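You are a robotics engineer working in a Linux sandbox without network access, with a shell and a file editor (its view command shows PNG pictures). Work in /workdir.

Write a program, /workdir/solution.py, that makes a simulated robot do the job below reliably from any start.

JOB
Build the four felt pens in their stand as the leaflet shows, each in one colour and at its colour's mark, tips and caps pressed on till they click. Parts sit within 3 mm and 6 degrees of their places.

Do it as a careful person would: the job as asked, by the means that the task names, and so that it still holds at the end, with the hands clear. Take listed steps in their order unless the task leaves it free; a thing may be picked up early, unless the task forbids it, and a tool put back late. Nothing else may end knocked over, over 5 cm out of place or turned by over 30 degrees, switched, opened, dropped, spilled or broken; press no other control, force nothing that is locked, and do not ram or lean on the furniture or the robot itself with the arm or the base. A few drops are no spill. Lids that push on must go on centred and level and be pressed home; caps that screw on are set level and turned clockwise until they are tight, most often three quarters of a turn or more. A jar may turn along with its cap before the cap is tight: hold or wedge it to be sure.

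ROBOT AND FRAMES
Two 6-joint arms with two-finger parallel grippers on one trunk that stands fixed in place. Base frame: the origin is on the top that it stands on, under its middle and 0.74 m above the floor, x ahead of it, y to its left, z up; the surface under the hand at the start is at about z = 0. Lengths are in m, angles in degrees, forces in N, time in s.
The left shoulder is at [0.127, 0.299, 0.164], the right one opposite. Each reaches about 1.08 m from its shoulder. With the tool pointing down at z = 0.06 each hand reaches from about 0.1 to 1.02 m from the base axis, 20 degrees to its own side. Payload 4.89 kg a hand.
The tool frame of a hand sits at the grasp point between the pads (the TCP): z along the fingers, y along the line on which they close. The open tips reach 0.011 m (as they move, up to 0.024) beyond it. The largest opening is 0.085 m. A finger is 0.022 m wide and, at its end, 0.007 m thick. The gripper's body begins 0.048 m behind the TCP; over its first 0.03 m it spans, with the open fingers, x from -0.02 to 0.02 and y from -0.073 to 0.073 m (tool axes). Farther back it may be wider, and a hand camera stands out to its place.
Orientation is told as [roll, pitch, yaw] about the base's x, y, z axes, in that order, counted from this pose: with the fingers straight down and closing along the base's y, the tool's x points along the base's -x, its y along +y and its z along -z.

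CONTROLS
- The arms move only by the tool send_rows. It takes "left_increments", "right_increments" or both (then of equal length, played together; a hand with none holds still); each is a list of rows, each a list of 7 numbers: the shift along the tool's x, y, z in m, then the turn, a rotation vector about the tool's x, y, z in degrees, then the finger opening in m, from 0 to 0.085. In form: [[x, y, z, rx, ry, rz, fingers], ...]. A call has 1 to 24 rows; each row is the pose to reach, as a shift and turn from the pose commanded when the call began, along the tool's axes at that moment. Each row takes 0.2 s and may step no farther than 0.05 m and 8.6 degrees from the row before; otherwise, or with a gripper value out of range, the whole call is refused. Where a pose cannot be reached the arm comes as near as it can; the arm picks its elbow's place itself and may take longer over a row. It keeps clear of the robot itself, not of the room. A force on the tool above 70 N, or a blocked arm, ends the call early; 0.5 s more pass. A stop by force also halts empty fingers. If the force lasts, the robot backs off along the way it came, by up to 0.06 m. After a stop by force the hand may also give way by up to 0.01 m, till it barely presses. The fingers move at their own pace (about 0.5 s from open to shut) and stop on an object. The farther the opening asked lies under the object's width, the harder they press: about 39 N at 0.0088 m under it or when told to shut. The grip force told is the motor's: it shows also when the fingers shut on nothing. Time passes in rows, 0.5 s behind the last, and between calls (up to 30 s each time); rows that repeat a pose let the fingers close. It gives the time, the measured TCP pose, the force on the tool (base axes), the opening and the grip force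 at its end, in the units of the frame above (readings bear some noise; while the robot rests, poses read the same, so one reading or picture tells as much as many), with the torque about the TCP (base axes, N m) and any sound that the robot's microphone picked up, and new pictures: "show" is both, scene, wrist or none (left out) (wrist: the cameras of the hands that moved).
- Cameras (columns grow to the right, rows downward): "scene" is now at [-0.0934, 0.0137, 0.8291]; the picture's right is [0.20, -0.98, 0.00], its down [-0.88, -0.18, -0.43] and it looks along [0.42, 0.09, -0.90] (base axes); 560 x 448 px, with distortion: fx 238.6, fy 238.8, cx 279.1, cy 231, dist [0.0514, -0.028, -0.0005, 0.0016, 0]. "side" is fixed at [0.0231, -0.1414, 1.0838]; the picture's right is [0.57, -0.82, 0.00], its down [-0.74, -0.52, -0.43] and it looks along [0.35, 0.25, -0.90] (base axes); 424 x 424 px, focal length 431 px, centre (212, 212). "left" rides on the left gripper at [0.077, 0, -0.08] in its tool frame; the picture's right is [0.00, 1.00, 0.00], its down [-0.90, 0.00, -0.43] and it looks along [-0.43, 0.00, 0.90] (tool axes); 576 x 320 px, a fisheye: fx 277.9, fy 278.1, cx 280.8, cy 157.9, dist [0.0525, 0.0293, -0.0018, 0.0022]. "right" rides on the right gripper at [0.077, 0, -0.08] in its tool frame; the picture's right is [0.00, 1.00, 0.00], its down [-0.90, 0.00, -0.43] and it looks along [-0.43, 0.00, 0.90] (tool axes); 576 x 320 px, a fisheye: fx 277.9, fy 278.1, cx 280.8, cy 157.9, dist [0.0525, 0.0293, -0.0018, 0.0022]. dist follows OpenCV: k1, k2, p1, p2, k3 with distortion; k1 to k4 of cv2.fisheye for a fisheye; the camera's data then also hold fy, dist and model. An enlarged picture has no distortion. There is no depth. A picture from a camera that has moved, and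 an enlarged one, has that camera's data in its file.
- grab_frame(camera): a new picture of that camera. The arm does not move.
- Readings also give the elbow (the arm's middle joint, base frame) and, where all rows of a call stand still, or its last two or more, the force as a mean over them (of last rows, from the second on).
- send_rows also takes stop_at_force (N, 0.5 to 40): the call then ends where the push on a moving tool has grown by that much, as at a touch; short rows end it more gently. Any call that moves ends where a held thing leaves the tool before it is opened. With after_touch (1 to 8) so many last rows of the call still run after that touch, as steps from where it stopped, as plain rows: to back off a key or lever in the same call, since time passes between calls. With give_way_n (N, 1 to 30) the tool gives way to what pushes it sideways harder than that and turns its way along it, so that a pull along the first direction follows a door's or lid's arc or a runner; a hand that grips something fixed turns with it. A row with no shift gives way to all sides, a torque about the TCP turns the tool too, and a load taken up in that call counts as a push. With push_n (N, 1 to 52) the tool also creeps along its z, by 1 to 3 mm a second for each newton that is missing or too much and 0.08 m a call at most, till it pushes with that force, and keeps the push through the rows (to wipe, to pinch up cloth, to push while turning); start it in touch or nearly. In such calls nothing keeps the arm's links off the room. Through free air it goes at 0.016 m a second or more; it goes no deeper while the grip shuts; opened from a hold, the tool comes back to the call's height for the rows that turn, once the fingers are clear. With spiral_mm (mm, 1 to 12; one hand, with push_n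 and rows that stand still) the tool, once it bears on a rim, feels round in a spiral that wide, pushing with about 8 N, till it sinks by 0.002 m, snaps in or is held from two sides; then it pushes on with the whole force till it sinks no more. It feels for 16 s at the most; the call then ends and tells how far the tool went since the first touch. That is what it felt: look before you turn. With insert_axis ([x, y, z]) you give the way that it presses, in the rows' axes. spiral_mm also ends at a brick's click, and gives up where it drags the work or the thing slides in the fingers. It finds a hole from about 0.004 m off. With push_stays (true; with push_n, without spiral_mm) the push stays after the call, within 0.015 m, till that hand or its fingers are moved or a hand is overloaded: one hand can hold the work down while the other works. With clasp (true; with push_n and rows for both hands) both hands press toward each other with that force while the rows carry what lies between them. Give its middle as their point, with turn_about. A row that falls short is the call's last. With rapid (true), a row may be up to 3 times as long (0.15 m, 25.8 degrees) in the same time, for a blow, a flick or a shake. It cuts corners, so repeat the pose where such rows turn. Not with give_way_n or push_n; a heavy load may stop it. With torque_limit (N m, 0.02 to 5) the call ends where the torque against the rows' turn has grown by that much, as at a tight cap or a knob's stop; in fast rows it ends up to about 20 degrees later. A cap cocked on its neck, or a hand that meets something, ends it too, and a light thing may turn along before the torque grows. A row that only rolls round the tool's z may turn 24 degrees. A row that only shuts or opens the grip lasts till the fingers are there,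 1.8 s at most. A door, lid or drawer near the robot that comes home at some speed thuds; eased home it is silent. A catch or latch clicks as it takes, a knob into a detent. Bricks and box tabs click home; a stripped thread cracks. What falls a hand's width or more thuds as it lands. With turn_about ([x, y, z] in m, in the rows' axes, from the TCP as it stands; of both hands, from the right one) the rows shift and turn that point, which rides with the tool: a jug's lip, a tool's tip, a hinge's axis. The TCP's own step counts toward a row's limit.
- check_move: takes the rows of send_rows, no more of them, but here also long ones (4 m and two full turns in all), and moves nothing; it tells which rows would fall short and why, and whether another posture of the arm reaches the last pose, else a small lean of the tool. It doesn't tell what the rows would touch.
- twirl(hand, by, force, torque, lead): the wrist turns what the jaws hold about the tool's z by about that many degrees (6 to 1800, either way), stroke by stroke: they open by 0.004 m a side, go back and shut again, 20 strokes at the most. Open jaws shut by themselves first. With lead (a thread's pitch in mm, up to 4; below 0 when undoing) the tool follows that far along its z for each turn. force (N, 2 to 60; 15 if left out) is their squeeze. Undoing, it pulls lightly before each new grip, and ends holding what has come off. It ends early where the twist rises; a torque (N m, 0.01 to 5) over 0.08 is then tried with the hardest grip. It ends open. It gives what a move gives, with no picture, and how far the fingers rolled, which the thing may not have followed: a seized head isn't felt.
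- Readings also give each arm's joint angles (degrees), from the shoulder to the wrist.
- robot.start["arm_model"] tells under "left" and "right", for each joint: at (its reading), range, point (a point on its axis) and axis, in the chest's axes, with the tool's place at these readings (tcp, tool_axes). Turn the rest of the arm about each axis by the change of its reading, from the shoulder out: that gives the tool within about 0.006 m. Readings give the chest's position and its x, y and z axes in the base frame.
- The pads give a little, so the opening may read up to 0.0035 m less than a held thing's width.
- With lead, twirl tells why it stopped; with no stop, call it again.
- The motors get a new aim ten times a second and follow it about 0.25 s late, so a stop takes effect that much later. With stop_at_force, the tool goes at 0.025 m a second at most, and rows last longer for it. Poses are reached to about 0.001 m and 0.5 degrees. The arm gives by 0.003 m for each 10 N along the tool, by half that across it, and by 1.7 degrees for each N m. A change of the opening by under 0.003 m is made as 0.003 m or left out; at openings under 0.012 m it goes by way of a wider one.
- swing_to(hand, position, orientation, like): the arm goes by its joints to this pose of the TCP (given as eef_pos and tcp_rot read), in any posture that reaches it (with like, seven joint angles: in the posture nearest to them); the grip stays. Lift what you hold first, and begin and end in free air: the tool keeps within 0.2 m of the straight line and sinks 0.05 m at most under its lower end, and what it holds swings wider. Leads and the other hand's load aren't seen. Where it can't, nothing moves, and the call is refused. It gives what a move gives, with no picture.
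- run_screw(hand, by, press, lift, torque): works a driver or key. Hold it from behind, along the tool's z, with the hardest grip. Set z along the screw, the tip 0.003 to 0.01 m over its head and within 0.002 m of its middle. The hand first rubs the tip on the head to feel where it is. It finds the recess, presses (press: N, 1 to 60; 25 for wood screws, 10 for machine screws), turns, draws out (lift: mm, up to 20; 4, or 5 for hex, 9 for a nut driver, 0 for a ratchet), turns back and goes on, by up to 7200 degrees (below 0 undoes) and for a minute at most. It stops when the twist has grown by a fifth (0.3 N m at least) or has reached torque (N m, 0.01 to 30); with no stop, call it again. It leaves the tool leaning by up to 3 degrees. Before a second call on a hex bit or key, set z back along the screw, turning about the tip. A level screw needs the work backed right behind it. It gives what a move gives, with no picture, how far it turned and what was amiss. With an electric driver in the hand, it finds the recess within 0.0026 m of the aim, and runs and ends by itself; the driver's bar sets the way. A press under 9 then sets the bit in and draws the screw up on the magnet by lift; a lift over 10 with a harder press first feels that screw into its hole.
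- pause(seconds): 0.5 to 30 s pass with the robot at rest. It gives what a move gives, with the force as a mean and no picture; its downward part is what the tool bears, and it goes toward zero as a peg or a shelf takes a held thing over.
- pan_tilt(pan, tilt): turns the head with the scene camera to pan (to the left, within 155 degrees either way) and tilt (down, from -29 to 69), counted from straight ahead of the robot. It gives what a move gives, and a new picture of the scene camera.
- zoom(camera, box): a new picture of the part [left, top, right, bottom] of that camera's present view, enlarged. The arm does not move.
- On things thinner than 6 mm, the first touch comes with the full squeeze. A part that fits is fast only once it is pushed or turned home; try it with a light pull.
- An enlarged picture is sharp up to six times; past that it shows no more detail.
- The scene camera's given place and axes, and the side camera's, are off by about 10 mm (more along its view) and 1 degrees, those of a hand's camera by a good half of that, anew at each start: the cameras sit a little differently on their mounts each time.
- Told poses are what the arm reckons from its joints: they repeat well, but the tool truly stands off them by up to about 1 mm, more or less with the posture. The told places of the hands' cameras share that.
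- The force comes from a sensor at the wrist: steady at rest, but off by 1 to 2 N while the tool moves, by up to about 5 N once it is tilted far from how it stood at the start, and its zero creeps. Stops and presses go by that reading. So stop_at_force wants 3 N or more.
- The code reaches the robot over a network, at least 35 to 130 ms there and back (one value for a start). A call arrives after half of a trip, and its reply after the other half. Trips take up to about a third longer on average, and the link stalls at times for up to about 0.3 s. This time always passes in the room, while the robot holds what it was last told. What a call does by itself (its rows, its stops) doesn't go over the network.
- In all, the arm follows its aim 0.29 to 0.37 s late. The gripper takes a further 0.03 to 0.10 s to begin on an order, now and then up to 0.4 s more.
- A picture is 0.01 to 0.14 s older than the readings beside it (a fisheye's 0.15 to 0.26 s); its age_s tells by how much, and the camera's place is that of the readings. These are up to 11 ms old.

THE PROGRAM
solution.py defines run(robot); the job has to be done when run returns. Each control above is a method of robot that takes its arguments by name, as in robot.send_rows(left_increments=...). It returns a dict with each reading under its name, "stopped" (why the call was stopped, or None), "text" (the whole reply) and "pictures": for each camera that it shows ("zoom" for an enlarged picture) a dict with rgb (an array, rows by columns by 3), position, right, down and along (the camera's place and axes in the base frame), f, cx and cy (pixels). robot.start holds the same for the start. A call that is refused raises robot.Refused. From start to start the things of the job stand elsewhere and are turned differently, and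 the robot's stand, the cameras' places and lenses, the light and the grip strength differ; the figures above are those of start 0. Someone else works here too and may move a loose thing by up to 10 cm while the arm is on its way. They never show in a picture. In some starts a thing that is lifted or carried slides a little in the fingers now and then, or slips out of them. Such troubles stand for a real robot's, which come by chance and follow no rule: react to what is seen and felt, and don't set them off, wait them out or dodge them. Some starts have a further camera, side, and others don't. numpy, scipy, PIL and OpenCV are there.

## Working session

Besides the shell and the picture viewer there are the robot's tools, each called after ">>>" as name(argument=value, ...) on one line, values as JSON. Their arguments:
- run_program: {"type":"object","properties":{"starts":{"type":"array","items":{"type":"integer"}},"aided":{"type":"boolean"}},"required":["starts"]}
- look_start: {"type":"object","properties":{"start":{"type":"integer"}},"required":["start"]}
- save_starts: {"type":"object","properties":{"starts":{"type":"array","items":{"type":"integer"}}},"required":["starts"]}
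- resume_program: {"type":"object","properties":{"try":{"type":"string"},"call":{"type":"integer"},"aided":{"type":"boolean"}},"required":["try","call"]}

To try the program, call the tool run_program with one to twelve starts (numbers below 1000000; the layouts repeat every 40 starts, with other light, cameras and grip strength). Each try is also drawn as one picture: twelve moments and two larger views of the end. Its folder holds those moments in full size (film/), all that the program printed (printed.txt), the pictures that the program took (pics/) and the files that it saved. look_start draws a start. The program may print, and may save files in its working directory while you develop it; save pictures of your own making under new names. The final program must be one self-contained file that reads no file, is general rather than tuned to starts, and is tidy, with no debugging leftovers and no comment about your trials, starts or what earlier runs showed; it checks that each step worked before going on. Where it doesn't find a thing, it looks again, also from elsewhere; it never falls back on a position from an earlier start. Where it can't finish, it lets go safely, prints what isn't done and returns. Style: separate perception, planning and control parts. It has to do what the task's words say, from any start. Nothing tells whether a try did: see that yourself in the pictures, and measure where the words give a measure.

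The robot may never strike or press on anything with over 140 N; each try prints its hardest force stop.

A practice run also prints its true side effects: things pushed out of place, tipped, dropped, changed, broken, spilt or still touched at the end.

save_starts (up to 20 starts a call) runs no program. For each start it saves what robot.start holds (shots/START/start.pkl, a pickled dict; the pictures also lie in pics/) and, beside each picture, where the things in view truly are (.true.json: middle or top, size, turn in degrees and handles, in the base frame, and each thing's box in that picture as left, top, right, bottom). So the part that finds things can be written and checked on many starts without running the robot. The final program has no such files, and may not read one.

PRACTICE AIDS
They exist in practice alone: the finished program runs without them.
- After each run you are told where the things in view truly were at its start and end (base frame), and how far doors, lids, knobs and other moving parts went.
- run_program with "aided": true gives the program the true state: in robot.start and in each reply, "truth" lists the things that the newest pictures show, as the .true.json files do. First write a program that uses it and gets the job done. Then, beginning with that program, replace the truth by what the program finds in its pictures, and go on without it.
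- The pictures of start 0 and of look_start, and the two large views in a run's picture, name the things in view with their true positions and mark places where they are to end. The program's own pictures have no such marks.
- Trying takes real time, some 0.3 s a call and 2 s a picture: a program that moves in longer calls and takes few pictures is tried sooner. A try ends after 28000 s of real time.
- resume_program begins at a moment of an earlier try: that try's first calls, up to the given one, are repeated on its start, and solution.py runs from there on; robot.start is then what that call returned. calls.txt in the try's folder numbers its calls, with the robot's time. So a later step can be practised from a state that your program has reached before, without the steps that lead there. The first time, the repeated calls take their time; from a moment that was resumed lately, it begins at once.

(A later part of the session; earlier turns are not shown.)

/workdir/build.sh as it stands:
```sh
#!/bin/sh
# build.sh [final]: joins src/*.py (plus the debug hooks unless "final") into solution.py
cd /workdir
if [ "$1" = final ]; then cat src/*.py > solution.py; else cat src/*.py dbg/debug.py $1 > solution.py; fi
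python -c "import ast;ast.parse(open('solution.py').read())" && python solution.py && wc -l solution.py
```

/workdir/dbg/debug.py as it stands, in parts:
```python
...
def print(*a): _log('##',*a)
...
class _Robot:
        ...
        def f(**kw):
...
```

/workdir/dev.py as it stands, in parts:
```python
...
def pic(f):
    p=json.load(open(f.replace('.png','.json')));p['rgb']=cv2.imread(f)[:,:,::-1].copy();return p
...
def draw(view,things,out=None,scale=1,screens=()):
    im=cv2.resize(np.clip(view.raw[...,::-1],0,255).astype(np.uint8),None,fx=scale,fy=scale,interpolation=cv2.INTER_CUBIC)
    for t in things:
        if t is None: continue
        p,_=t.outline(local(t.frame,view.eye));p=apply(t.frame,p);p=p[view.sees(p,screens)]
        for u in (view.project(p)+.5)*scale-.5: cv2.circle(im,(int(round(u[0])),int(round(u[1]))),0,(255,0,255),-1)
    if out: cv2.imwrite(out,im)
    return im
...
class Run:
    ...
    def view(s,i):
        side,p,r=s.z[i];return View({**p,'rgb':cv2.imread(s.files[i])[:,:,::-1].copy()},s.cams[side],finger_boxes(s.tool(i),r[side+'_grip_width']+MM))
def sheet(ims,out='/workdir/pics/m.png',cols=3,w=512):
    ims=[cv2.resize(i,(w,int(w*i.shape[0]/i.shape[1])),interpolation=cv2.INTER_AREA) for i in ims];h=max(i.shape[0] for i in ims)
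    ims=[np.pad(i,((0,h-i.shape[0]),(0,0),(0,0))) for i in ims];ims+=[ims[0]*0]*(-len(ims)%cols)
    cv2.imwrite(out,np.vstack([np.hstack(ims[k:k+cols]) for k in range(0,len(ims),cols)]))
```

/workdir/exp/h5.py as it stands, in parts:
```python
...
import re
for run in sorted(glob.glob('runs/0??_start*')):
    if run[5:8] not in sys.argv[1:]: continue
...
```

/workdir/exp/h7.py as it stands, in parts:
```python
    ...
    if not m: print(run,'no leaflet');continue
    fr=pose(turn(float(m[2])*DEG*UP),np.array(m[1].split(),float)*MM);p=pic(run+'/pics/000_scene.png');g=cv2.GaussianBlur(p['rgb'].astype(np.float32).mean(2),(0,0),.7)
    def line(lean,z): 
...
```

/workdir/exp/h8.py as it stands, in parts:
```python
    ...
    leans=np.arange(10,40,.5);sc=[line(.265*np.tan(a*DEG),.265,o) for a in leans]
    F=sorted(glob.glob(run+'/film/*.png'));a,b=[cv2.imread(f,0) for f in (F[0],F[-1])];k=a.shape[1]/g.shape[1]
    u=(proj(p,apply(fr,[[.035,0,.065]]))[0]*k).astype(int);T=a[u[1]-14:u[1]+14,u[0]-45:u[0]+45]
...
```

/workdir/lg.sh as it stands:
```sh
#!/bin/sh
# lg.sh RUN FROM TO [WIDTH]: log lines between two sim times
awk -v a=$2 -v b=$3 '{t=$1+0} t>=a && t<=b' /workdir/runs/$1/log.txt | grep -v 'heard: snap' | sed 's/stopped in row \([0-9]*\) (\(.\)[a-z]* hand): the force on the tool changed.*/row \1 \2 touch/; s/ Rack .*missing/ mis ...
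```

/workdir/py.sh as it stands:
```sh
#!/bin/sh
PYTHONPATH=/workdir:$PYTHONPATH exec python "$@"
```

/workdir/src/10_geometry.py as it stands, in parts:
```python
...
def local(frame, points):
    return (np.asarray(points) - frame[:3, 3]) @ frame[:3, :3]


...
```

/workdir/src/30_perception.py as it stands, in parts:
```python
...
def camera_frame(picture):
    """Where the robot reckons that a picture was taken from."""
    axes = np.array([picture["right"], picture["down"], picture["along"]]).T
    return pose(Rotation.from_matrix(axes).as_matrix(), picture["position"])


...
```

```bash
cd /workdir; for r in runs/026_start55 runs/030_start135 runs/026_start51 runs/027_start91; do echo $r $(grep ' stock ' $r/log.txt | sed -E 's/^([0-9]+s).*Leaflet \[([^ ]+) ([^ ]+) .*\] ([-0-9.]+) missing.*/\1:\2,\3,\4/'); done
```

```text
runs/026_start55 159s:508.2,-92.6,5.0 307s:508.8,-93.7,5.0 678s:507.6,-86.7,5.0 1323s:498.7,-342.1,7.0 1447s:500.0,-352.0,7.0 1728s:500.2,-351.3,7.0
runs/030_start135 157s:506.2,-85.5,5.0 878s:500.0,-378.0,9.0 968s:500.3,-375.0,9.0 1448s:499.9,-373.3,9.0
runs/026_start51 155s:503.1,31.0,0.0 299s:503.8,30.6,0.0 427s:504.6,24.4,0.0 621s:504.5,32.2,0.0 861s:504.4,30.7,0.0 986s:504.0,22.0,0.0 1540s:503.9,31.2,0.0 2261s:525.2,28.2,-3.0 2361s:524.5,22.8,-3.0 2464s:525.3,28.2,-3.0 2695s:523.9,20.7,-3.0 2798s:525.9,33.0,-3.0 2900s:524.7,22.6,-3.0 3006s:524.3,22.4,-3.0 3111s:524.3,21.0,-3.0
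runs/027_start91 158s:503.0,22.2,0.0 817s:503.2,21.7,0.0 1175s:502.2,29.2,0.0
```

```bash
cd /workdir; python - <<'EOF'
import cv2,glob
print([ (f.split('/')[-1],cv2.imread(f).shape) for f in sorted(glob.glob('/workdir/runs/030_start135/film/*.png'))][::5])
EOF
ls runs/030_start135; cat > exp/ends.py <<'EOF'
"start (red) / end (cyan) overlay of the scene camera: ends.py RUNNO..."
from dev import *
ims=[]
for run in sorted(glob.glob('runs/0??_start*')):
    if run[5:8] not in sys.argv[1:]: continue
    F=sorted(glob.glob(run+'/film/*.png'));a,b=[cv2.imread(f,0)[:448,:560] for f in (F[0],F[-1])]
    p=pic(run+'/pics/000_scene.png');loc=local(camera_frame(p),[.36,.08,.05]);u=(p['cx']+p['f']*loc[0]/loc[2],p['cy']+p['f']*loc[1]/loc[2])
    im=cv2.getRectSubPix(np.dstack([b,b,a]),(380,230),u);cv2.putText(im,run[5:],(4,16),0,.55,(0,255,255),2);ims.append(im)
sheet(ims,cols=4 if len(ims)>10 else 3,w=380)
EOF
./py.sh exp/ends.py 027 029 030
```

```text
[('00_0s.png', (400, 640, 3)), ('05_545s.png', (400, 640, 3)), ('10_1979s.png', (400, 640, 3))]
calls.txt
film
film.png
log.txt
pics
printed.txt
rec.pkl
solution.py
```

View /workdir/pics/m.png

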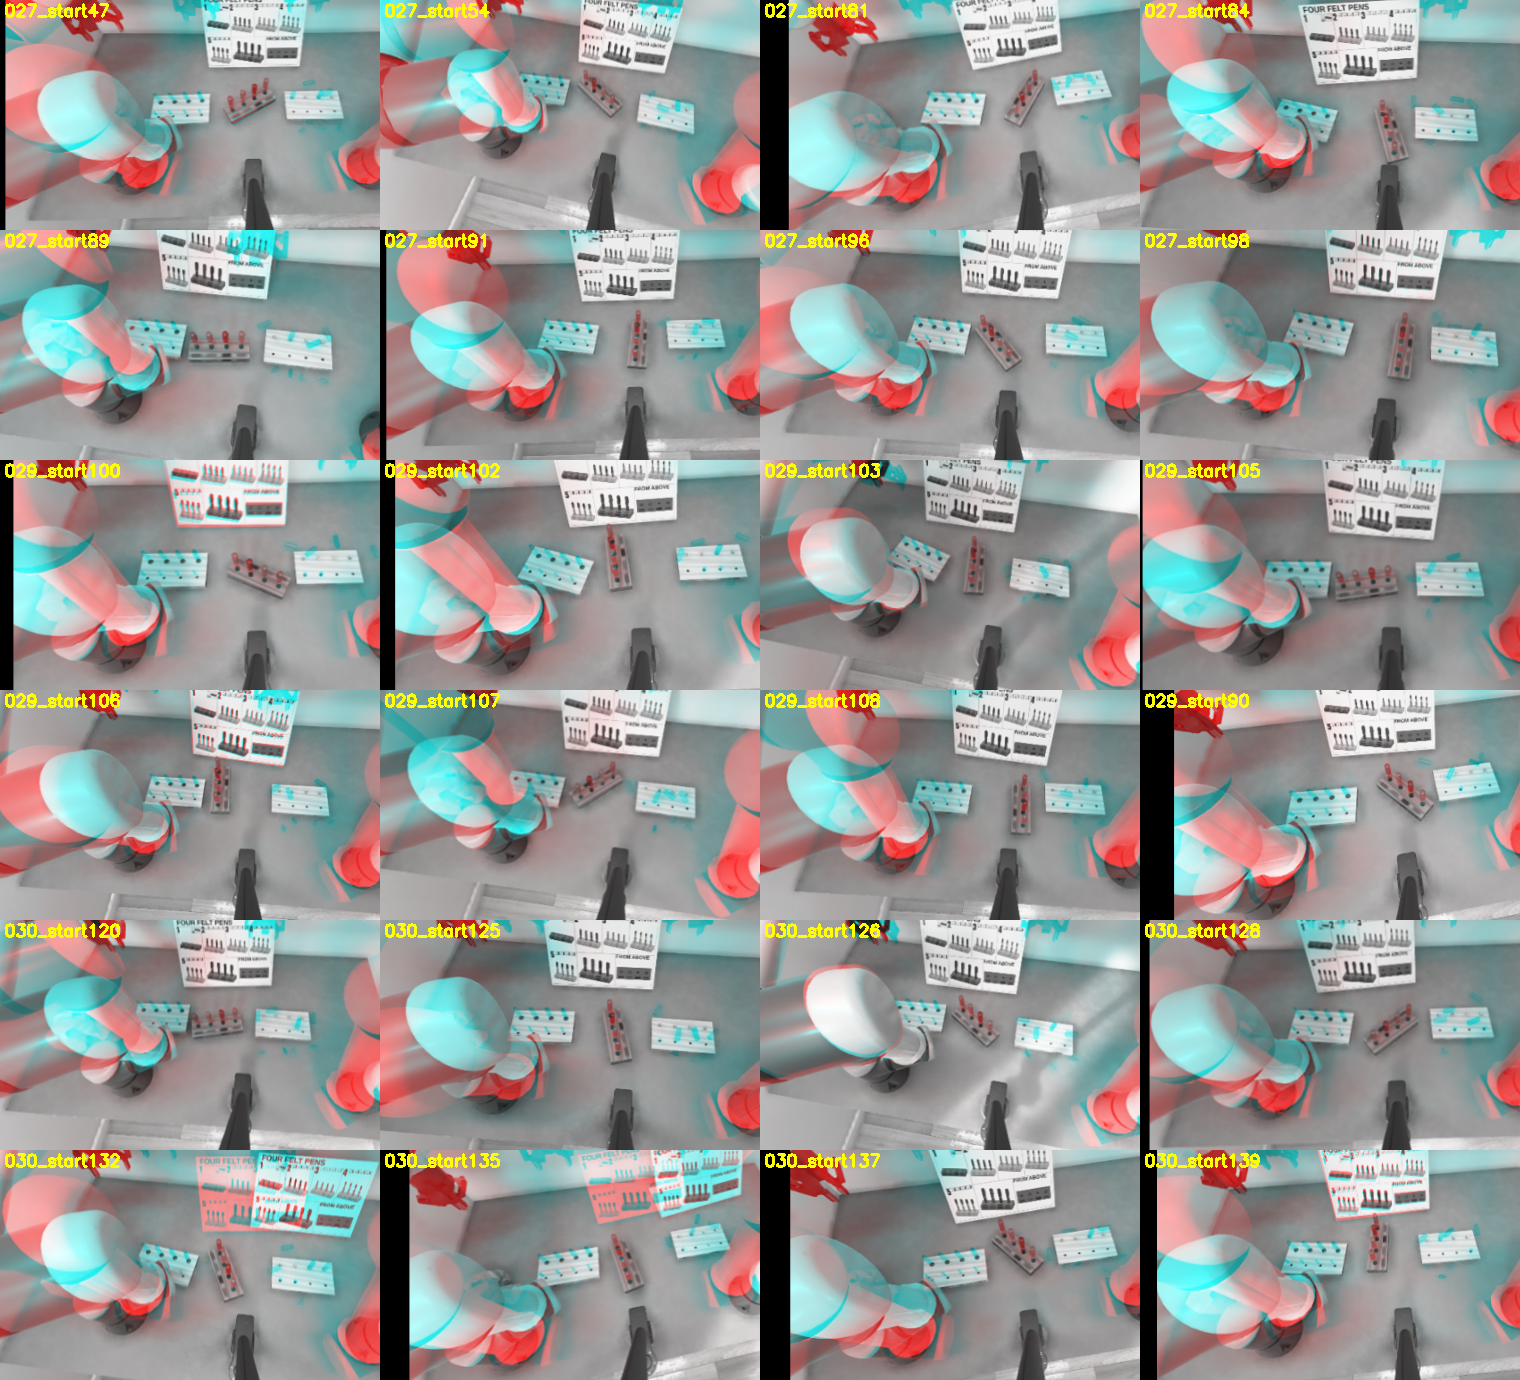

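```bash
cd /workdir && sed -i 's/\[:448,:560\] for f/[:,70:570] for f/; s/u=(p\[.cx.\]+p\[.f.\]\*loc\[0\]\/loc\[2\],p\[.cy.\]+p\[.f.\]\*loc\[1\]\/loc\[2\])/u=(.893*(p["cx"]+p["f"]*loc[0]\/loc[2]),.893*(p["cy"]+p["f"]*loc[1]\/loc[2]))/' exp/ends.py && awk 'length>100{print FILENAME": "FNR": "length}' src/*.py; ./build.sh
```

```text
2516 solution.py
```

>>> run_program(starts=[172,175,177,178,179,180,186,189])

```text
start 172: the program ran to its end; ended at 1432 s after 863 calls; force stops 0; side effects: none; picture: runs/031_start172/film.png
truly, at the start (base frame, m): pen stand middle [0.242, 0.091, 0.015], turned -154.0 degrees; felt pen barrel middle [0.28, 0.293, 0.048], turned -98.0 degrees; ink core middle [0.224, 0.357, 0.039], turned -98.0 degrees; felt pen barrel middle [0.295, 0.404, 0.048], turned -98.0 degrees; ink core middle [0.21, 0.246, 0.039], turned -98.0 degrees; felt pen barrel middle [0.273, 0.238, 0.048], turned -98.0 degrees; ink core middle [0.232, 0.412, 0.039], turned -98.0 degrees; felt pen barrel middle [0.288, 0.349, 0.048], turned -98.0 degrees; ink core middle [0.217, 0.301, 0.039], turned -98.0 degrees; felt pen tip middle [0.255, -0.332, 0.007], turned -162.0 degrees; felt pen cap middle [0.384, -0.15, 0.008], turned 19.0 degrees; felt pen tip middle [0.158, -0.198, 0.007], turned 153.0 degrees; felt pen cap middle [0.273, -0.097, 0.025], turned -152.0 degrees; felt pen tip middle [0.233, -0.177, 0.027], turned -90.0 degrees; felt pen cap middle [0.298, -0.233, 0.041], turned 0.0 degrees; felt pen tip middle [0.233, -0.121, 0.027], turned -90.0 degrees
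truly, at the end (base frame, m): pen stand middle [0.242, 0.091, 0.015], turned -154.0 degrees; felt pen barrel middle [0.316, 0.119, 0.048], turned -15.0 degrees; ink core middle [0.316, 0.119, 0.047], turned 66.0 degrees; felt pen barrel middle [0.269, 0.095, 0.048], turned -8.0 degrees; ink core middle [0.269, 0.095, 0.047], turned -77.0 degrees; felt pen barrel middle [0.223, 0.072, 0.048], turned -7.0 degrees; ink core middle [0.222, 0.072, 0.047], turned 71.0 degrees; felt pen barrel middle [0.176, 0.049, 0.048], turned -128.0 degrees; ink core middle [0.176, 0.049, 0.047], turned 136.0 degrees; felt pen tip middle [0.316, 0.118, 0.103], turned 166.0 degrees; felt pen cap middle [0.315, 0.118, 0.105], turned -155.0 degrees; felt pen tip middle [0.269, 0.095, 0.103], turned -73.0 degrees; felt pen cap middle [0.268, 0.095, 0.105], turned -154.0 degrees; felt pen tip middle [0.223, 0.072, 0.103], turned 0.0 degrees; felt pen cap middle [0.221, 0.072, 0.105], turned -154.0 degrees; felt pen tip middle [0.176, 0.049, 0.103], turned 0.0 degrees
1432s c863 z95 All four pens are built. (0 setbacks, cpu 79)

start 175: the program ran to its end; ended at 2801 s after 1684 calls; force stops 0; side effects: none; picture: runs/031_start175/film.png
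truly, at the start (base frame, m): pen stand middle [0.264, 0.022, 0.015], turned 12.0 degrees; felt pen barrel middle [0.332, 0.213, 0.048], turned -90.0 degrees; ink core middle [0.268, 0.269, 0.039], turned -90.0 degrees; felt pen barrel middle [0.332, 0.325, 0.048], turned -90.0 degrees; ink core middle [0.267, 0.157, 0.039], turned -90.0 degrees; felt pen barrel middle [0.331, 0.157, 0.048], turned -90.0 degrees; ink core middle [0.268, 0.325, 0.039], turned -90.0 degrees; felt pen barrel middle [0.332, 0.269, 0.048], turned -90.0 degrees; ink core middle [0.268, 0.213, 0.039], turned -90.0 degrees; felt pen tip middle [0.282, -0.434, 0.007], turned 1.0 degrees; felt pen cap middle [0.348, -0.277, 0.041], turned 0.0 degrees; felt pen tip middle [0.242, -0.347, 0.007], turned 86.0 degrees; felt pen cap middle [0.336, -0.17, 0.008], turned 95.0 degrees; felt pen tip middle [0.233, -0.3, 0.007], turned 97.0 degrees; felt pen cap middle [0.426, -0.331, 0.008], turned -119.0 degrees; felt pen tip middle [0.283, -0.221, 0.027], turned -90.0 degrees
truly, at the end (base frame, m): pen stand middle [0.264, 0.022, 0.015], turned 12.0 degrees; felt pen barrel middle [0.186, 0.014, 0.048], turned -15.0 degrees; ink core middle [0.186, 0.014, 0.047], turned -67.0 degrees; felt pen barrel middle [0.237, 0.025, 0.048], turned -45.0 degrees; ink core middle [0.237, 0.026, 0.047], turned -50.0 degrees; felt pen barrel middle [0.288, 0.035, 0.048], turned -16.0 degrees; ink core middle [0.288, 0.036, 0.047], turned 179.0 degrees; felt pen barrel middle [0.339, 0.046, 0.048], turned -30.0 degrees; ink core middle [0.339, 0.046, 0.047], turned -37.0 degrees; felt pen tip middle [0.186, 0.014, 0.103], turned -33.0 degrees; felt pen cap middle [0.187, 0.015, 0.105], turned 12.0 degrees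; felt pen tip middle [0.237, 0.025, 0.103], turned 119.0 degrees; felt pen cap middle [0.238, 0.025, 0.105], turned 9.0 degrees; felt pen tip middle [0.288, 0.035, 0.103], turned -134.0 degrees; felt pen cap middle [0.289, 0.036, 0.105], turned 13.0 degrees; felt pen tip middle [0.339, 0.046, 0.103], turned -120.0 degrees
2801s c1684 z264 All four pens are built. (7 setbacks, cpu 416)

start 177: the program ran to its end; ended at 1744 s after 1073 calls; force stops 0; side effects: none; picture: runs/031_start177/film.png
truly, at the start (base frame, m): pen stand middle [0.332, 0.007, 0.015], turned -142.0 degrees; felt pen barrel middle [0.326, 0.22, 0.048], turned -89.0 degrees; ink core middle [0.261, 0.275, 0.039], turned -89.0 degrees; felt pen barrel middle [0.324, 0.332, 0.048], turned -89.0 degrees; ink core middle [0.262, 0.163, 0.039], turned -89.0 degrees; felt pen barrel middle [0.326, 0.164, 0.048], turned -89.0 degrees; ink core middle [0.26, 0.331, 0.039], turned -89.0 degrees; felt pen barrel middle [0.325, 0.276, 0.048], turned -89.0 degrees; ink core middle [0.262, 0.219, 0.039], turned -89.0 degrees; felt pen tip middle [0.247, -0.388, 0.007], turned 104.0 degrees; felt pen cap middle [0.391, -0.211, 0.008], turned -1.0 degrees; felt pen tip middle [0.206, -0.309, 0.007], turned 46.0 degrees; felt pen cap middle [0.302, -0.113, 0.008], turned 85.0 degrees; felt pen tip middle [0.242, -0.218, 0.007], turned -85.0 degrees; felt pen cap middle [0.348, -0.283, 0.041], turned 0.0 degrees; felt pen tip middle [0.236, -0.173, 0.007], turned -123.0 degrees
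truly, at the end (base frame, m): pen stand middle [0.331, 0.004, 0.015], turned -141.0 degrees; felt pen barrel middle [0.397, 0.048, 0.048], turned 16.0 degrees; ink core middle [0.397, 0.048, 0.047], turned -32.0 degrees; felt pen barrel middle [0.356, 0.015, 0.048], turned -43.0 degrees; ink core middle [0.357, 0.015, 0.047], turned -39.0 degrees; felt pen barrel middle [0.317, -0.019, 0.048], turned 17.0 degrees; ink core middle [0.317, -0.018, 0.047], turned 162.0 degrees; felt pen barrel middle [0.276, -0.051, 0.048], turned -43.0 degrees; ink core middle [0.276, -0.052, 0.047], turned -49.0 degrees; felt pen tip middle [0.397, 0.048, 0.104], turned 60.0 degrees; felt pen cap middle [0.396, 0.047, 0.105], turned -140.0 degrees; felt pen tip middle [0.356, 0.015, 0.103], turned -134.0 degrees; felt pen cap middle [0.355, 0.014, 0.105], turned -141.0 degrees; felt pen tip middle [0.317, -0.019, 0.103], turned 12.0 degrees; felt pen cap middle [0.316, -0.019, 0.105], turned -141.0 degrees; felt pen tip middle [0.276, -0.051, 0.103], turned -89.0 degrees
1744s c1073 z127 All four pens are built. (1 setbacks, cpu 113)

start 178: the program ran to its end; ended at 1321 s after 830 calls; force stops 0; side effects: none; picture: runs/031_start178/film.png
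truly, at the start (base frame, m): pen stand middle [0.272, -0.037, 0.015], turned -3.0 degrees; felt pen barrel middle [0.339, 0.24, 0.048], turned -96.0 degrees; ink core middle [0.282, 0.303, 0.039], turned -96.0 degrees; felt pen barrel middle [0.351, 0.352, 0.048], turned -96.0 degrees; ink core middle [0.269, 0.192, 0.039], turned -96.0 degrees; felt pen barrel middle [0.333, 0.185, 0.048], turned -96.0 degrees; ink core middle [0.288, 0.359, 0.039], turned -96.0 degrees; felt pen barrel middle [0.345, 0.296, 0.048], turned -96.0 degrees; ink core middle [0.275, 0.247, 0.039], turned -96.0 degrees; felt pen tip middle [0.283, -0.339, 0.027], turned -90.0 degrees; felt pen cap middle [0.39, -0.228, 0.008], turned 180.0 degrees; felt pen tip middle [0.222, -0.274, 0.007], turned 56.0 degrees; felt pen cap middle [0.425, -0.161, 0.008], turned -62.0 degrees; felt pen tip middle [0.283, -0.227, 0.027], turned -90.0 degrees; felt pen cap middle [0.38, -0.301, 0.025], turned -121.0 degrees; felt pen tip middle [0.283, -0.171, 0.027], turned -90.0 degrees
truly, at the end (base frame, m): pen stand middle [0.272, -0.038, 0.015], turned -3.0 degrees; felt pen barrel middle [0.195, -0.025, 0.048], turned -19.0 degrees; ink core middle [0.195, -0.026, 0.047], turned -80.0 degrees; felt pen barrel middle [0.247, -0.028, 0.048], turned -50.0 degrees; ink core middle [0.247, -0.028, 0.047], turned -43.0 degrees; felt pen barrel middle [0.299, -0.031, 0.048], turned -36.0 degrees; ink core middle [0.299, -0.031, 0.047], turned -133.0 degrees; felt pen barrel middle [0.351, -0.033, 0.048], turned -46.0 degrees; ink core middle [0.352, -0.033, 0.047], turned -69.0 degrees; felt pen tip middle [0.195, -0.025, 0.104], turned 150.0 degrees; felt pen cap middle [0.196, -0.026, 0.105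], turned -3.0 degrees; felt pen tip middle [0.247, -0.028, 0.103], turned -165.0 degrees; felt pen cap middle [0.248, -0.028, 0.105], turned -3.0 degrees; felt pen tip middle [0.299, -0.031, 0.103], turned -135.0 degrees; felt pen cap middle [0.3, -0.031, 0.105], turned -3.0 degrees; felt pen tip middle [0.351, -0.033, 0.104], turned -135.0 degrees
1321s c830 z92 All four pens are built. (0 setbacks, cpu 74)

start 179: the program ran to its end; ended at 1949 s after 1151 calls; force stops 0; side effects: none; picture: runs/031_start179/film.png
truly, at the start (base frame, m): pen stand middle [0.342, 0.077, 0.015], turned -5.0 degrees; felt pen barrel middle [0.343, 0.294, 0.048], turned -97.0 degrees; ink core middle [0.287, 0.358, 0.039], turned -97.0 degrees; felt pen barrel middle [0.357, 0.405, 0.048], turned -97.0 degrees; ink core middle [0.273, 0.247, 0.039], turned -97.0 degrees; felt pen barrel middle [0.336, 0.239, 0.048], turned -97.0 degrees; ink core middle [0.294, 0.413, 0.039], turned -97.0 degrees; felt pen barrel middle [0.35, 0.35, 0.048], turned -97.0 degrees; ink core middle [0.28, 0.302, 0.039], turned -97.0 degrees; felt pen tip middle [0.283, -0.289, 0.027], turned -90.0 degrees; felt pen cap middle [0.348, -0.177, 0.041], turned 0.0 degrees; felt pen tip middle [0.225, -0.199, 0.007], turned 144.0 degrees; felt pen cap middle [0.354, -0.103, 0.025], turned -140.0 degrees; felt pen tip middle [0.196, -0.155, 0.007], turned 80.0 degrees; felt pen cap middle [0.375, -0.216, 0.025], turned 35.0 degrees; felt pen tip middle [0.237, -0.11, 0.007], turned -119.0 degrees
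truly, at the end (base frame, m): pen stand middle [0.342, 0.077, 0.015], turned -5.0 degrees; felt pen barrel middle [0.266, 0.092, 0.048], turned -45.0 degrees; ink core middle [0.265, 0.093, 0.047], turned -115.0 degrees; felt pen barrel middle [0.317, 0.087, 0.048], turned -35.0 degrees; ink core middle [0.317, 0.088, 0.047], turned -55.0 degrees; felt pen barrel middle [0.369, 0.082, 0.048], turned -35.0 degrees; ink core middle [0.369, 0.082, 0.047], turned -44.0 degrees; felt pen barrel middle [0.421, 0.077, 0.048], turned -32.0 degrees; ink core middle [0.421, 0.077, 0.047], turned -49.0 degrees; felt pen cap middle [0.267, 0.092, 0.105], turned -5.0 degrees; felt pen tip middle [0.317, 0.087, 0.103], turned -105.0 degrees; felt pen cap middle [0.318, 0.087, 0.105], turned -5.0 degrees; felt pen tip middle [0.369, 0.082, 0.104], turned -119.0 degrees; felt pen cap middle [0.37, 0.082, 0.105], turned -6.0 degrees; felt pen tip middle [0.421, 0.077, 0.103], turned -134.0 degrees; felt pen cap middle [0.422, 0.077, 0.105], turned -5.0 degrees
1949s c1151 z132 All four pens are built. (2 setbacks, cpu 104)

start 180: the program ran to its end; ended at 1409 s after 865 calls; force stops 0; side effects: none; picture: runs/031_start180/film.png
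truly, at the start (base frame, m): pen stand middle [0.28, -0.009, 0.015], turned 64.0 degrees; felt pen barrel middle [0.347, 0.26, 0.048], turned -90.0 degrees; ink core middle [0.283, 0.316, 0.039], turned -90.0 degrees; felt pen barrel middle [0.347, 0.372, 0.048], turned -90.0 degrees; ink core middle [0.283, 0.204, 0.039], turned -90.0 degrees; felt pen barrel middle [0.347, 0.204, 0.048], turned -90.0 degrees; ink core middle [0.283, 0.372, 0.039], turned -90.0 degrees; felt pen barrel middle [0.347, 0.316, 0.048], turned -90.0 degrees; ink core middle [0.283, 0.26, 0.039], turned -90.0 degrees; felt pen tip middle [0.213, -0.364, 0.007], turned -160.0 degrees; felt pen cap middle [0.375, -0.202, 0.025], turned 38.0 degrees; felt pen tip middle [0.227, -0.29, 0.007], turned 103.0 degrees; felt pen cap middle [0.411, -0.135, 0.008], turned -22.0 degrees; felt pen tip middle [0.283, -0.227, 0.027], turned -90.0 degrees; felt pen cap middle [0.422, -0.307, 0.008], turned -87.0 degrees; felt pen tip middle [0.283, -0.171, 0.027], turned -90.0 degrees
truly, at the end (base frame, m): pen stand middle [0.28, -0.009, 0.015], turned 64.0 degrees; felt pen barrel middle [0.239, -0.076, 0.048], turned -90.0 degrees; ink core middle [0.238, -0.076, 0.047], turned -102.0 degrees; felt pen barrel middle [0.261, -0.029, 0.048], turned -45.0 degrees; ink core middle [0.262, -0.029, 0.047], turned -20.0 degrees; felt pen barrel middle [0.284, 0.018, 0.048], turned -105.0 degrees; ink core middle [0.285, 0.018, 0.047], turned 118.0 degrees; felt pen barrel middle [0.307, 0.064, 0.048], turned -30.0 degrees; ink core middle [0.307, 0.065, 0.047], turned -16.0 degrees; felt pen tip middle [0.239, -0.076, 0.103], turned 150.0 degrees; felt pen cap middle [0.239, -0.075, 0.105], turned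 64.0 degrees; felt pen tip middle [0.261, -0.029, 0.103], turned -30.0 degrees; felt pen cap middle [0.262, -0.028, 0.105], turned 64.0 degrees; felt pen tip middle [0.284, 0.018, 0.103], turned 30.0 degrees; felt pen cap middle [0.285, 0.019, 0.105], turned 65.0 degrees; felt pen tip middle [0.307, 0.064, 0.103], turned -150.0 degrees
1408s c865 z96 All four pens are built. (0 setbacks, cpu 76)

start 186: the program ran to its end; ended at 1737 s after 1093 calls; force stops 0; side effects: none; picture: runs/031_start186/film.png
truly, at the start (base frame, m): pen stand middle [0.337, 0.125, 0.015], turned 4.0 degrees; felt pen barrel middle [0.345, 0.283, 0.048], turned -89.0 degrees; ink core middle [0.28, 0.338, 0.039], turned -89.0 degrees; felt pen barrel middle [0.343, 0.395, 0.048], turned -89.0 degrees; ink core middle [0.281, 0.226, 0.039], turned -89.0 degrees; felt pen barrel middle [0.345, 0.227, 0.048], turned -89.0 degrees; ink core middle [0.279, 0.394, 0.039], turned -89.0 degrees; felt pen barrel middle [0.344, 0.339, 0.048], turned -89.0 degrees; ink core middle [0.281, 0.282, 0.039], turned -89.0 degrees; felt pen tip middle [0.23, -0.33, 0.007], turned -52.0 degrees; felt pen cap middle [0.334, -0.162, 0.025], turned -73.0 degrees; felt pen tip middle [0.225, -0.266, 0.007], turned -21.0 degrees; felt pen cap middle [0.355, -0.102, 0.025], turned 41.0 degrees; felt pen tip middle [0.218, -0.184, 0.007], turned -147.0 degrees; felt pen cap middle [0.403, -0.299, 0.01], turned 143.0 degrees; felt pen tip middle [0.192, -0.137, 0.007], turned 14.0 degrees
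truly, at the end (base frame, m): pen stand middle [0.337, 0.125, 0.015], turned 4.0 degrees; felt pen barrel middle [0.259, 0.127, 0.048], turned -14.0 degrees; ink core middle [0.259, 0.128, 0.047], turned -65.0 degrees; felt pen barrel middle [0.31, 0.132, 0.048], turned -31.0 degrees; ink core middle [0.311, 0.132, 0.047], turned -24.0 degrees; felt pen barrel middle [0.363, 0.136, 0.048], turned -11.0 degrees; ink core middle [0.363, 0.136, 0.047], turned 141.0 degrees; felt pen barrel middle [0.415, 0.139, 0.048], turned -14.0 degrees; ink core middle [0.414, 0.139, 0.047], turned -11.0 degrees; felt pen tip middle [0.259, 0.128, 0.103], turned -45.0 degrees; felt pen cap middle [0.261, 0.128, 0.105], turned 4.0 degrees; felt pen tip middle [0.31, 0.132, 0.103], turned -92.0 degrees; felt pen cap middle [0.312, 0.132, 0.105], turned 5.0 degrees; felt pen tip middle [0.363, 0.136, 0.103], turned 106.0 degrees; felt pen cap middle [0.364, 0.136, 0.105], turned 5.0 degrees; felt pen tip middle [0.415, 0.139, 0.103], turned -168.0 degrees
1737s c1093 z130 All four pens are built. (3 setbacks, cpu 126)

start 189: the program ran to its end; ended at 1873 s after 1061 calls; force stops 0; side effects: none; picture: runs/031_start189/film.png
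truly, at the start (base frame, m): pen stand middle [0.212, 0.157, 0.015], turned 174.0 degrees; felt pen barrel middle [0.243, 0.327, 0.048], turned -97.0 degrees; ink core middle [0.187, 0.391, 0.039], turned -97.0 degrees; felt pen barrel middle [0.257, 0.438, 0.048], turned -97.0 degrees; ink core middle [0.172, 0.28, 0.039], turned -97.0 degrees; felt pen barrel middle [0.236, 0.271, 0.048], turned -97.0 degrees; ink core middle [0.194, 0.446, 0.039], turned -97.0 degrees; felt pen barrel middle [0.25, 0.382, 0.048], turned -97.0 degrees; ink core middle [0.179, 0.335, 0.039], turned -97.0 degrees; felt pen tip middle [0.182, -0.225, 0.027], turned -91.0 degrees; felt pen cap middle [0.249, -0.114, 0.041], turned -1.0 degrees; felt pen tip middle [0.183, -0.169, 0.027], turned -91.0 degrees; felt pen cap middle [0.219, -0.068, 0.025], turned -111.0 degrees; felt pen tip middle [0.142, -0.12, 0.007], turned -143.0 degrees; felt pen cap middle [0.293, -0.183, 0.009], turned -173.0 degrees; felt pen tip middle [0.134, -0.078, 0.007], turned 122.0 degrees
truly, at the end (base frame, m): pen stand middle [0.212, 0.157, 0.015], turned 174.0 degrees; felt pen barrel middle [0.289, 0.14, 0.048], turned 159.0 degrees; ink core middle [0.289, 0.139, 0.047], turned 126.0 degrees; felt pen barrel middle [0.237, 0.146, 0.048], turned 81.0 degrees; ink core middle [0.237, 0.146, 0.047], turned 120.0 degrees; felt pen barrel middle [0.185, 0.151, 0.048], turned 98.0 degrees; ink core middle [0.185, 0.152, 0.047], turned 127.0 degrees; felt pen barrel middle [0.134, 0.157, 0.048], turned 143.0 degrees; ink core middle [0.134, 0.157, 0.047], turned 164.0 degrees; felt pen cap middle [0.287, 0.14, 0.105], turned 174.0 degrees; felt pen cap middle [0.236, 0.146, 0.105], turned 174.0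 degrees; felt pen tip middle [0.185, 0.151, 0.103], turned 59.0 degrees; felt pen cap middle [0.184, 0.151, 0.105], turned 174.0 degrees; felt pen tip middle [0.134, 0.157, 0.103], turned 152.0 degrees; felt pen cap middle [0.133, 0.157, 0.105], turned 174.0 degrees; barrel block middle [0.215, 0.359, 0.011], turned -97.0 degrees
1873s c1061 z123 All four pens are built. (2 setbacks, cpu 154)
```

```bash
cd /workdir && cp solution.py runs/good_031.py; for r in runs/031_*; do echo $r $(grep heard $r/log.txt | sed 's/.*heard: //' | cut -c1-30 | sort | uniq -c | tr '\n' ';'); grep '##' $r/log.txt | grep -v 'All four'| cut -c1-200; grep -E 'DONE .* (tip|cap) 0' $r/log.txt; done; ./py.sh exp/h5.py 031; ./py.sh exp/ends.py 031
```

```text
runs/031_start172 8 snap;
runs/031_start175 8 snap; 1 thud;
551s c338 z45 ## Looking again, since the hand was stopped on its way.
552s c339 z45 ## The black ink core slipped out of the fingers.
1027s c570 z72 ## Looking again, since the black tip is not where it was.
1245s c717 z106 ## Looking again, since the black tip is not where it was.
1620s c959 z148 ## Looking again, since the black tip is not where it was.
1849s c1109 z182 ## Looking again, since the black tip is not where it was.
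2077s c1256 z215 ## Looking again, since the black tip is missing.
runs/031_start177 8 snap;
1142s c697 z83 ## Looking again, since the red cap is not where it was.
runs/031_start178 8 snap;
runs/031_start179 8 snap; 1 thud;
1738s c1035 z116 ## Looking again, since the hand was stopped on its way.
1743s c1038 z116 ## The black cap slipped out of the fingers.
runs/031_start180 8 snap;
runs/031_start186 8 snap;
646s c413 z53 ## Looking again, since the hand was stopped on its way.
650s c416 z53 ## The green tip slipped out of the fingers.
781s c492 z67 ## Looking again, since the blue tip is not where it was.
runs/031_start189 8 snap;
593s c340 z45 ## Looking again, since the black ink core is not where it was.
698s c392 z55 ## Looking again, since the black ink core is not where it was.
031_172 21mm@1136r | 031_175 31mm@2669r | 031_177 21mm@1124r | 031_178 37mm@989r | 031_179 43mm@1196l | 031_180 42mm@992r | 031_186 31mm@1185r | 031_189 20mm@691r | 
```

View /workdir/pics/m.png

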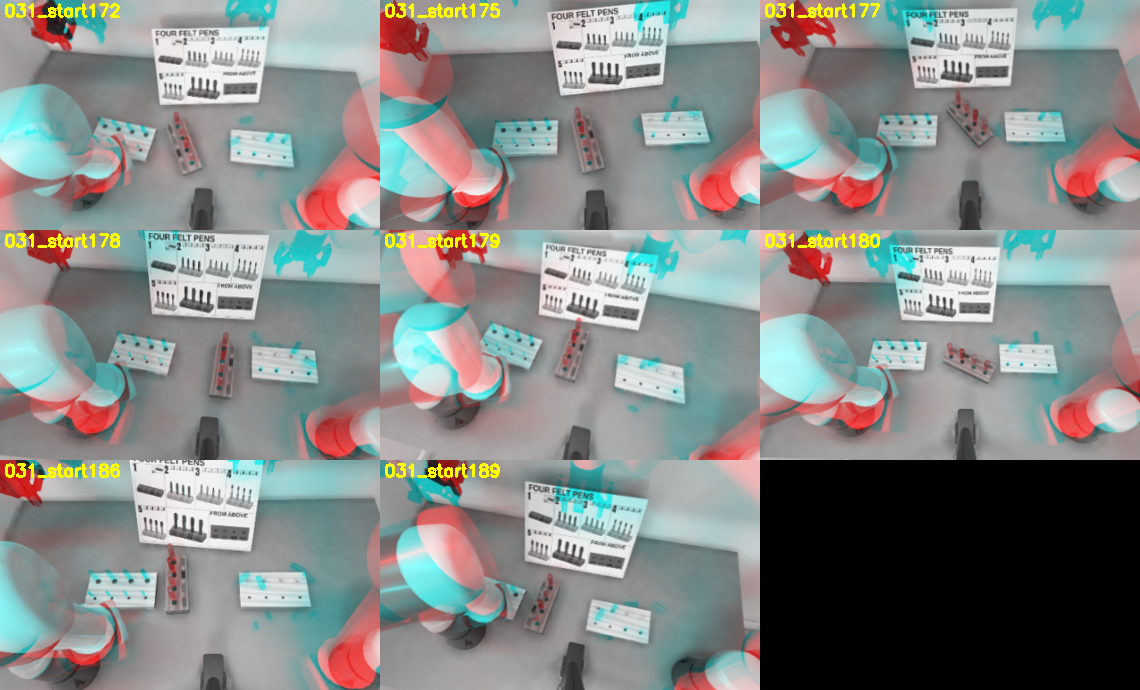

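```bash
cd /workdir; ./lg.sh 031_start175 1000 2260 210 | grep -E 'black tip|bla-tip' | grep -v 'pick False' | cut -c1-210; echo ---; ./lg.sh 031_start189 150 850 200 | grep -E 'black ink|bla-ink'; echo ---; grep -E ' seat | gap ' runs/031_start177/log.txt | awk '{s=$0; sub(/.*stand [0-9.]+ \[/,"",s); split(s,a," "); if (a[1]^2+a[2]^2>4) print}' | cut -c1-150
```

```text
1027s c570 z72 ## Looking again, since the black tip is not where it was.
1083s c609 z80   seen blu-cap:0.96 gre-tip:0.94 red-cap:0.93 gre-cap:0.85 red-tip:0.85 bla-tip:0.79 bla-cap:0.76
1204s c708 z104   seen blu-cap:0.96 gre-tip:0.89 red-cap:0.87 red-tip:0.86 gre-cap:0.85 bla-tip:0.79 bla-cap:0.75
1245s c717 z106 ## Looking again, since the black tip is not where it was.
1298s c756 z114   seen red-cap:0.96 blu-cap:0.94 gre-tip:0.92 red-tip:0.86 gre-cap:0.86 bla-tip:0.80 bla-cap:0.76
1339s c770 z116   seen red-tip:0.92 bla-tip:0.90 bla-tip:0.46
1565s c947 z146   seen blu-cap:0.95 red-cap:0.91 bla-tip:0.81 gre-cap:0.76 bla-cap:0.73 bla-tip:0.45
1620s c959 z148   seen bla-tip:0.72
1620s c959 z148 ## Looking again, since the black tip is not where it was.
1620s c959 z148   last fits {'Stand': 0.41, 'Board': 0.98, 'Part': 0.35} black tip [234.4 -300.8 7.4] yaw 90 pitch 4.3 0.35
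1673s c998 z156   seen blu-cap:0.94 red-cap:0.92 gre-cap:0.85 bla-tip:0.80 bla-cap:0.72
1673s c998 z156 stock Stand [265.0 21.2 0.2] 11.6 missing ['black tip']
1795s c1097 z180   seen blu-cap:0.95 red-cap:0.95 gre-cap:0.85 bla-tip:0.79 bla-cap:0.74 bla-tip:0.50
1849s c1109 z182 ## Looking again, since the black tip is not where it was.
1849s c1109 z182   last fits {'Stand': 0.72, 'Board': 0.58, 'Part': 0.17} black tip [370.5 64.0 15.0] yaw -69 pitch 51.0 0.07
1902s c1147 z190   seen blu-cap:0.94 red-cap:0.92 gre-cap:0.84 bla-tip:0.79 bla-cap:0.77
1902s c1147 z190 stock Stand [265.0 21.3 -0.2] 11.6 missing ['black tip']
2032s c1247 z214   seen blu-cap:0.94 red-cap:0.87 gre-cap:0.82 bla-tip:0.80 bla-cap:0.75
2032s c1247 z214 stock Stand [265.1 21.3 -0.2] 11.6 missing ['black tip']
2077s c1256 z215 ## Looking again, since the black tip is missing.
2077s c1256 z215   last fits {'Stand': 0.72, 'Board': 0.56, 'Part': 0.31} black tip [281.2 468.4 7.2] yaw 91 pitch -0.2 0.14
2127s c1294 z223   seen blu-cap:0.95 red-cap:0.94 gre-cap:0.86 bla-tip:0.81 bla-cap:0.74
2160s c1303 z225   seen bla-tip:0.89
2160s c1303 z225 inspect black tip [232.3 -300.6 6.8] yaw 97 pitch -0.9 moved [-0.8 -0.1 0.2]
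2160s c1303 z225 roll False black tip
2192s c1312 z226   confirm left black tip [1.0 0.7 0.0] 0.96 tilt 0 open [30.0]
2204s c1319 z226 roll True black tip
2234s c1333 z228   seen bla-tip:0.81
2234s c1333 z228 inspect black tip [225.7 -301.6 7.0] yaw 97 pitch -0.5 moved [4.4 0.4 0.1]
2248s c1339 z229   confirm right black tip [0.2 -0.1 0.0] 0.94 tilt 46 open [16.5]
2256s c1344 z229 pick True right black tip w [13.7] [6.0 0.4 32.5][-0.71 -0.00 -0.70]
---
159s c105 z22   seen gre-cap:0.90 bla-cap:0.84 blu-tip:0.82 blu-ink:0.80 gre-ink:0.78 red-ink:0.78 red-tip:0.73 red-cap:0.70 bla-ink:0.69 bla-bar:0.62 bla-ink:0.61 gre-bar:0.60 red-bar:0.60 blu-bar:0.
159s c105 z22   seen blu-cap:0.90 blu-tip:0.84 red-tip:0.82 gre-tip:0.81 red-cap:0.80 gre-cap:0.80 bla-ink:0.71 bla-cap:0.60 bla-ink:0.49
593s c340 z45 ## Looking again, since the black ink core is not where it was.
645s c378 z53   seen blu-cap:0.90 bla-cap:0.86 gre-cap:0.83 blu-tip:0.82 red-cap:0.82 gre-tip:0.81 red-tip:0.81 bla-ink:0.75 bla-ink:0.74 bla-ink:0.61
645s c378 z53   seen gre-cap:0.91 bla-cap:0.83 blu-tip:0.79 red-tip:0.76 bla-ink:0.73 red-cap:0.69 bla-ink:0.63 red-cap:0.48
698s c392 z55 ## Looking again, since the black ink core is not where it was.
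698s c392 z55   last fits {'Stand': 0.41, 'Board': 0.99, 'Part': 0.26} black ink core [281.2 -177.4 0.3] yaw -88 pitch 2.6 0.18
749s c430 z63   seen blu-cap:0.88 blu-tip:0.83 red-tip:0.81 red-cap:0.81 gre-cap:0.80 gre-tip:0.79 bla-cap:0.76 bla-ink:0.55 bla-tip:0.53
749s c430 z63   seen gre-cap:0.91 blu-tip:0.82 bla-cap:0.82 red-tip:0.78 red-cap:0.70 bla-ink:0.66 bla-ink:0.60 red-cap:0.48
749s c430 z63 inspect black ink core [193.1 445.6 38.7] yaw 51 pitch 89.8 moved [0.0 0.0 0.0]
782s c436 z64   confirm left black ink core [-0.0 0.4 -0.2] 0.83 tilt 45 open [20.8]
794s c443 z64 pick True left black ink core w [8.4] [43.9 0.1 63.9][-0.71 -0.00 -0.71]
811s c451 z65 insert True black ink core off [0.1 -0.2 30.6] F [-0.2 -1.0 1.5]
828s c462 z66 DONE black ink core 0
---
1045s c635 z77   seat [315.9 -18.5 83.4] stand 0.81 [0.1 -3.2 0.5] pen 0.87 [-0.5 0.4 -0.1]
```

```bash
cd /workdir && cat > exp/h9.py <<'EOF'
from dev import *
R=Run('031_start175');ims=[draw(R.view(z),[]) for z in (6,70,71,72,105,106)]
sheet(ims,cols=3,w=380)
EOF
./py.sh exp/h9.py
```

```text
(no output)
```

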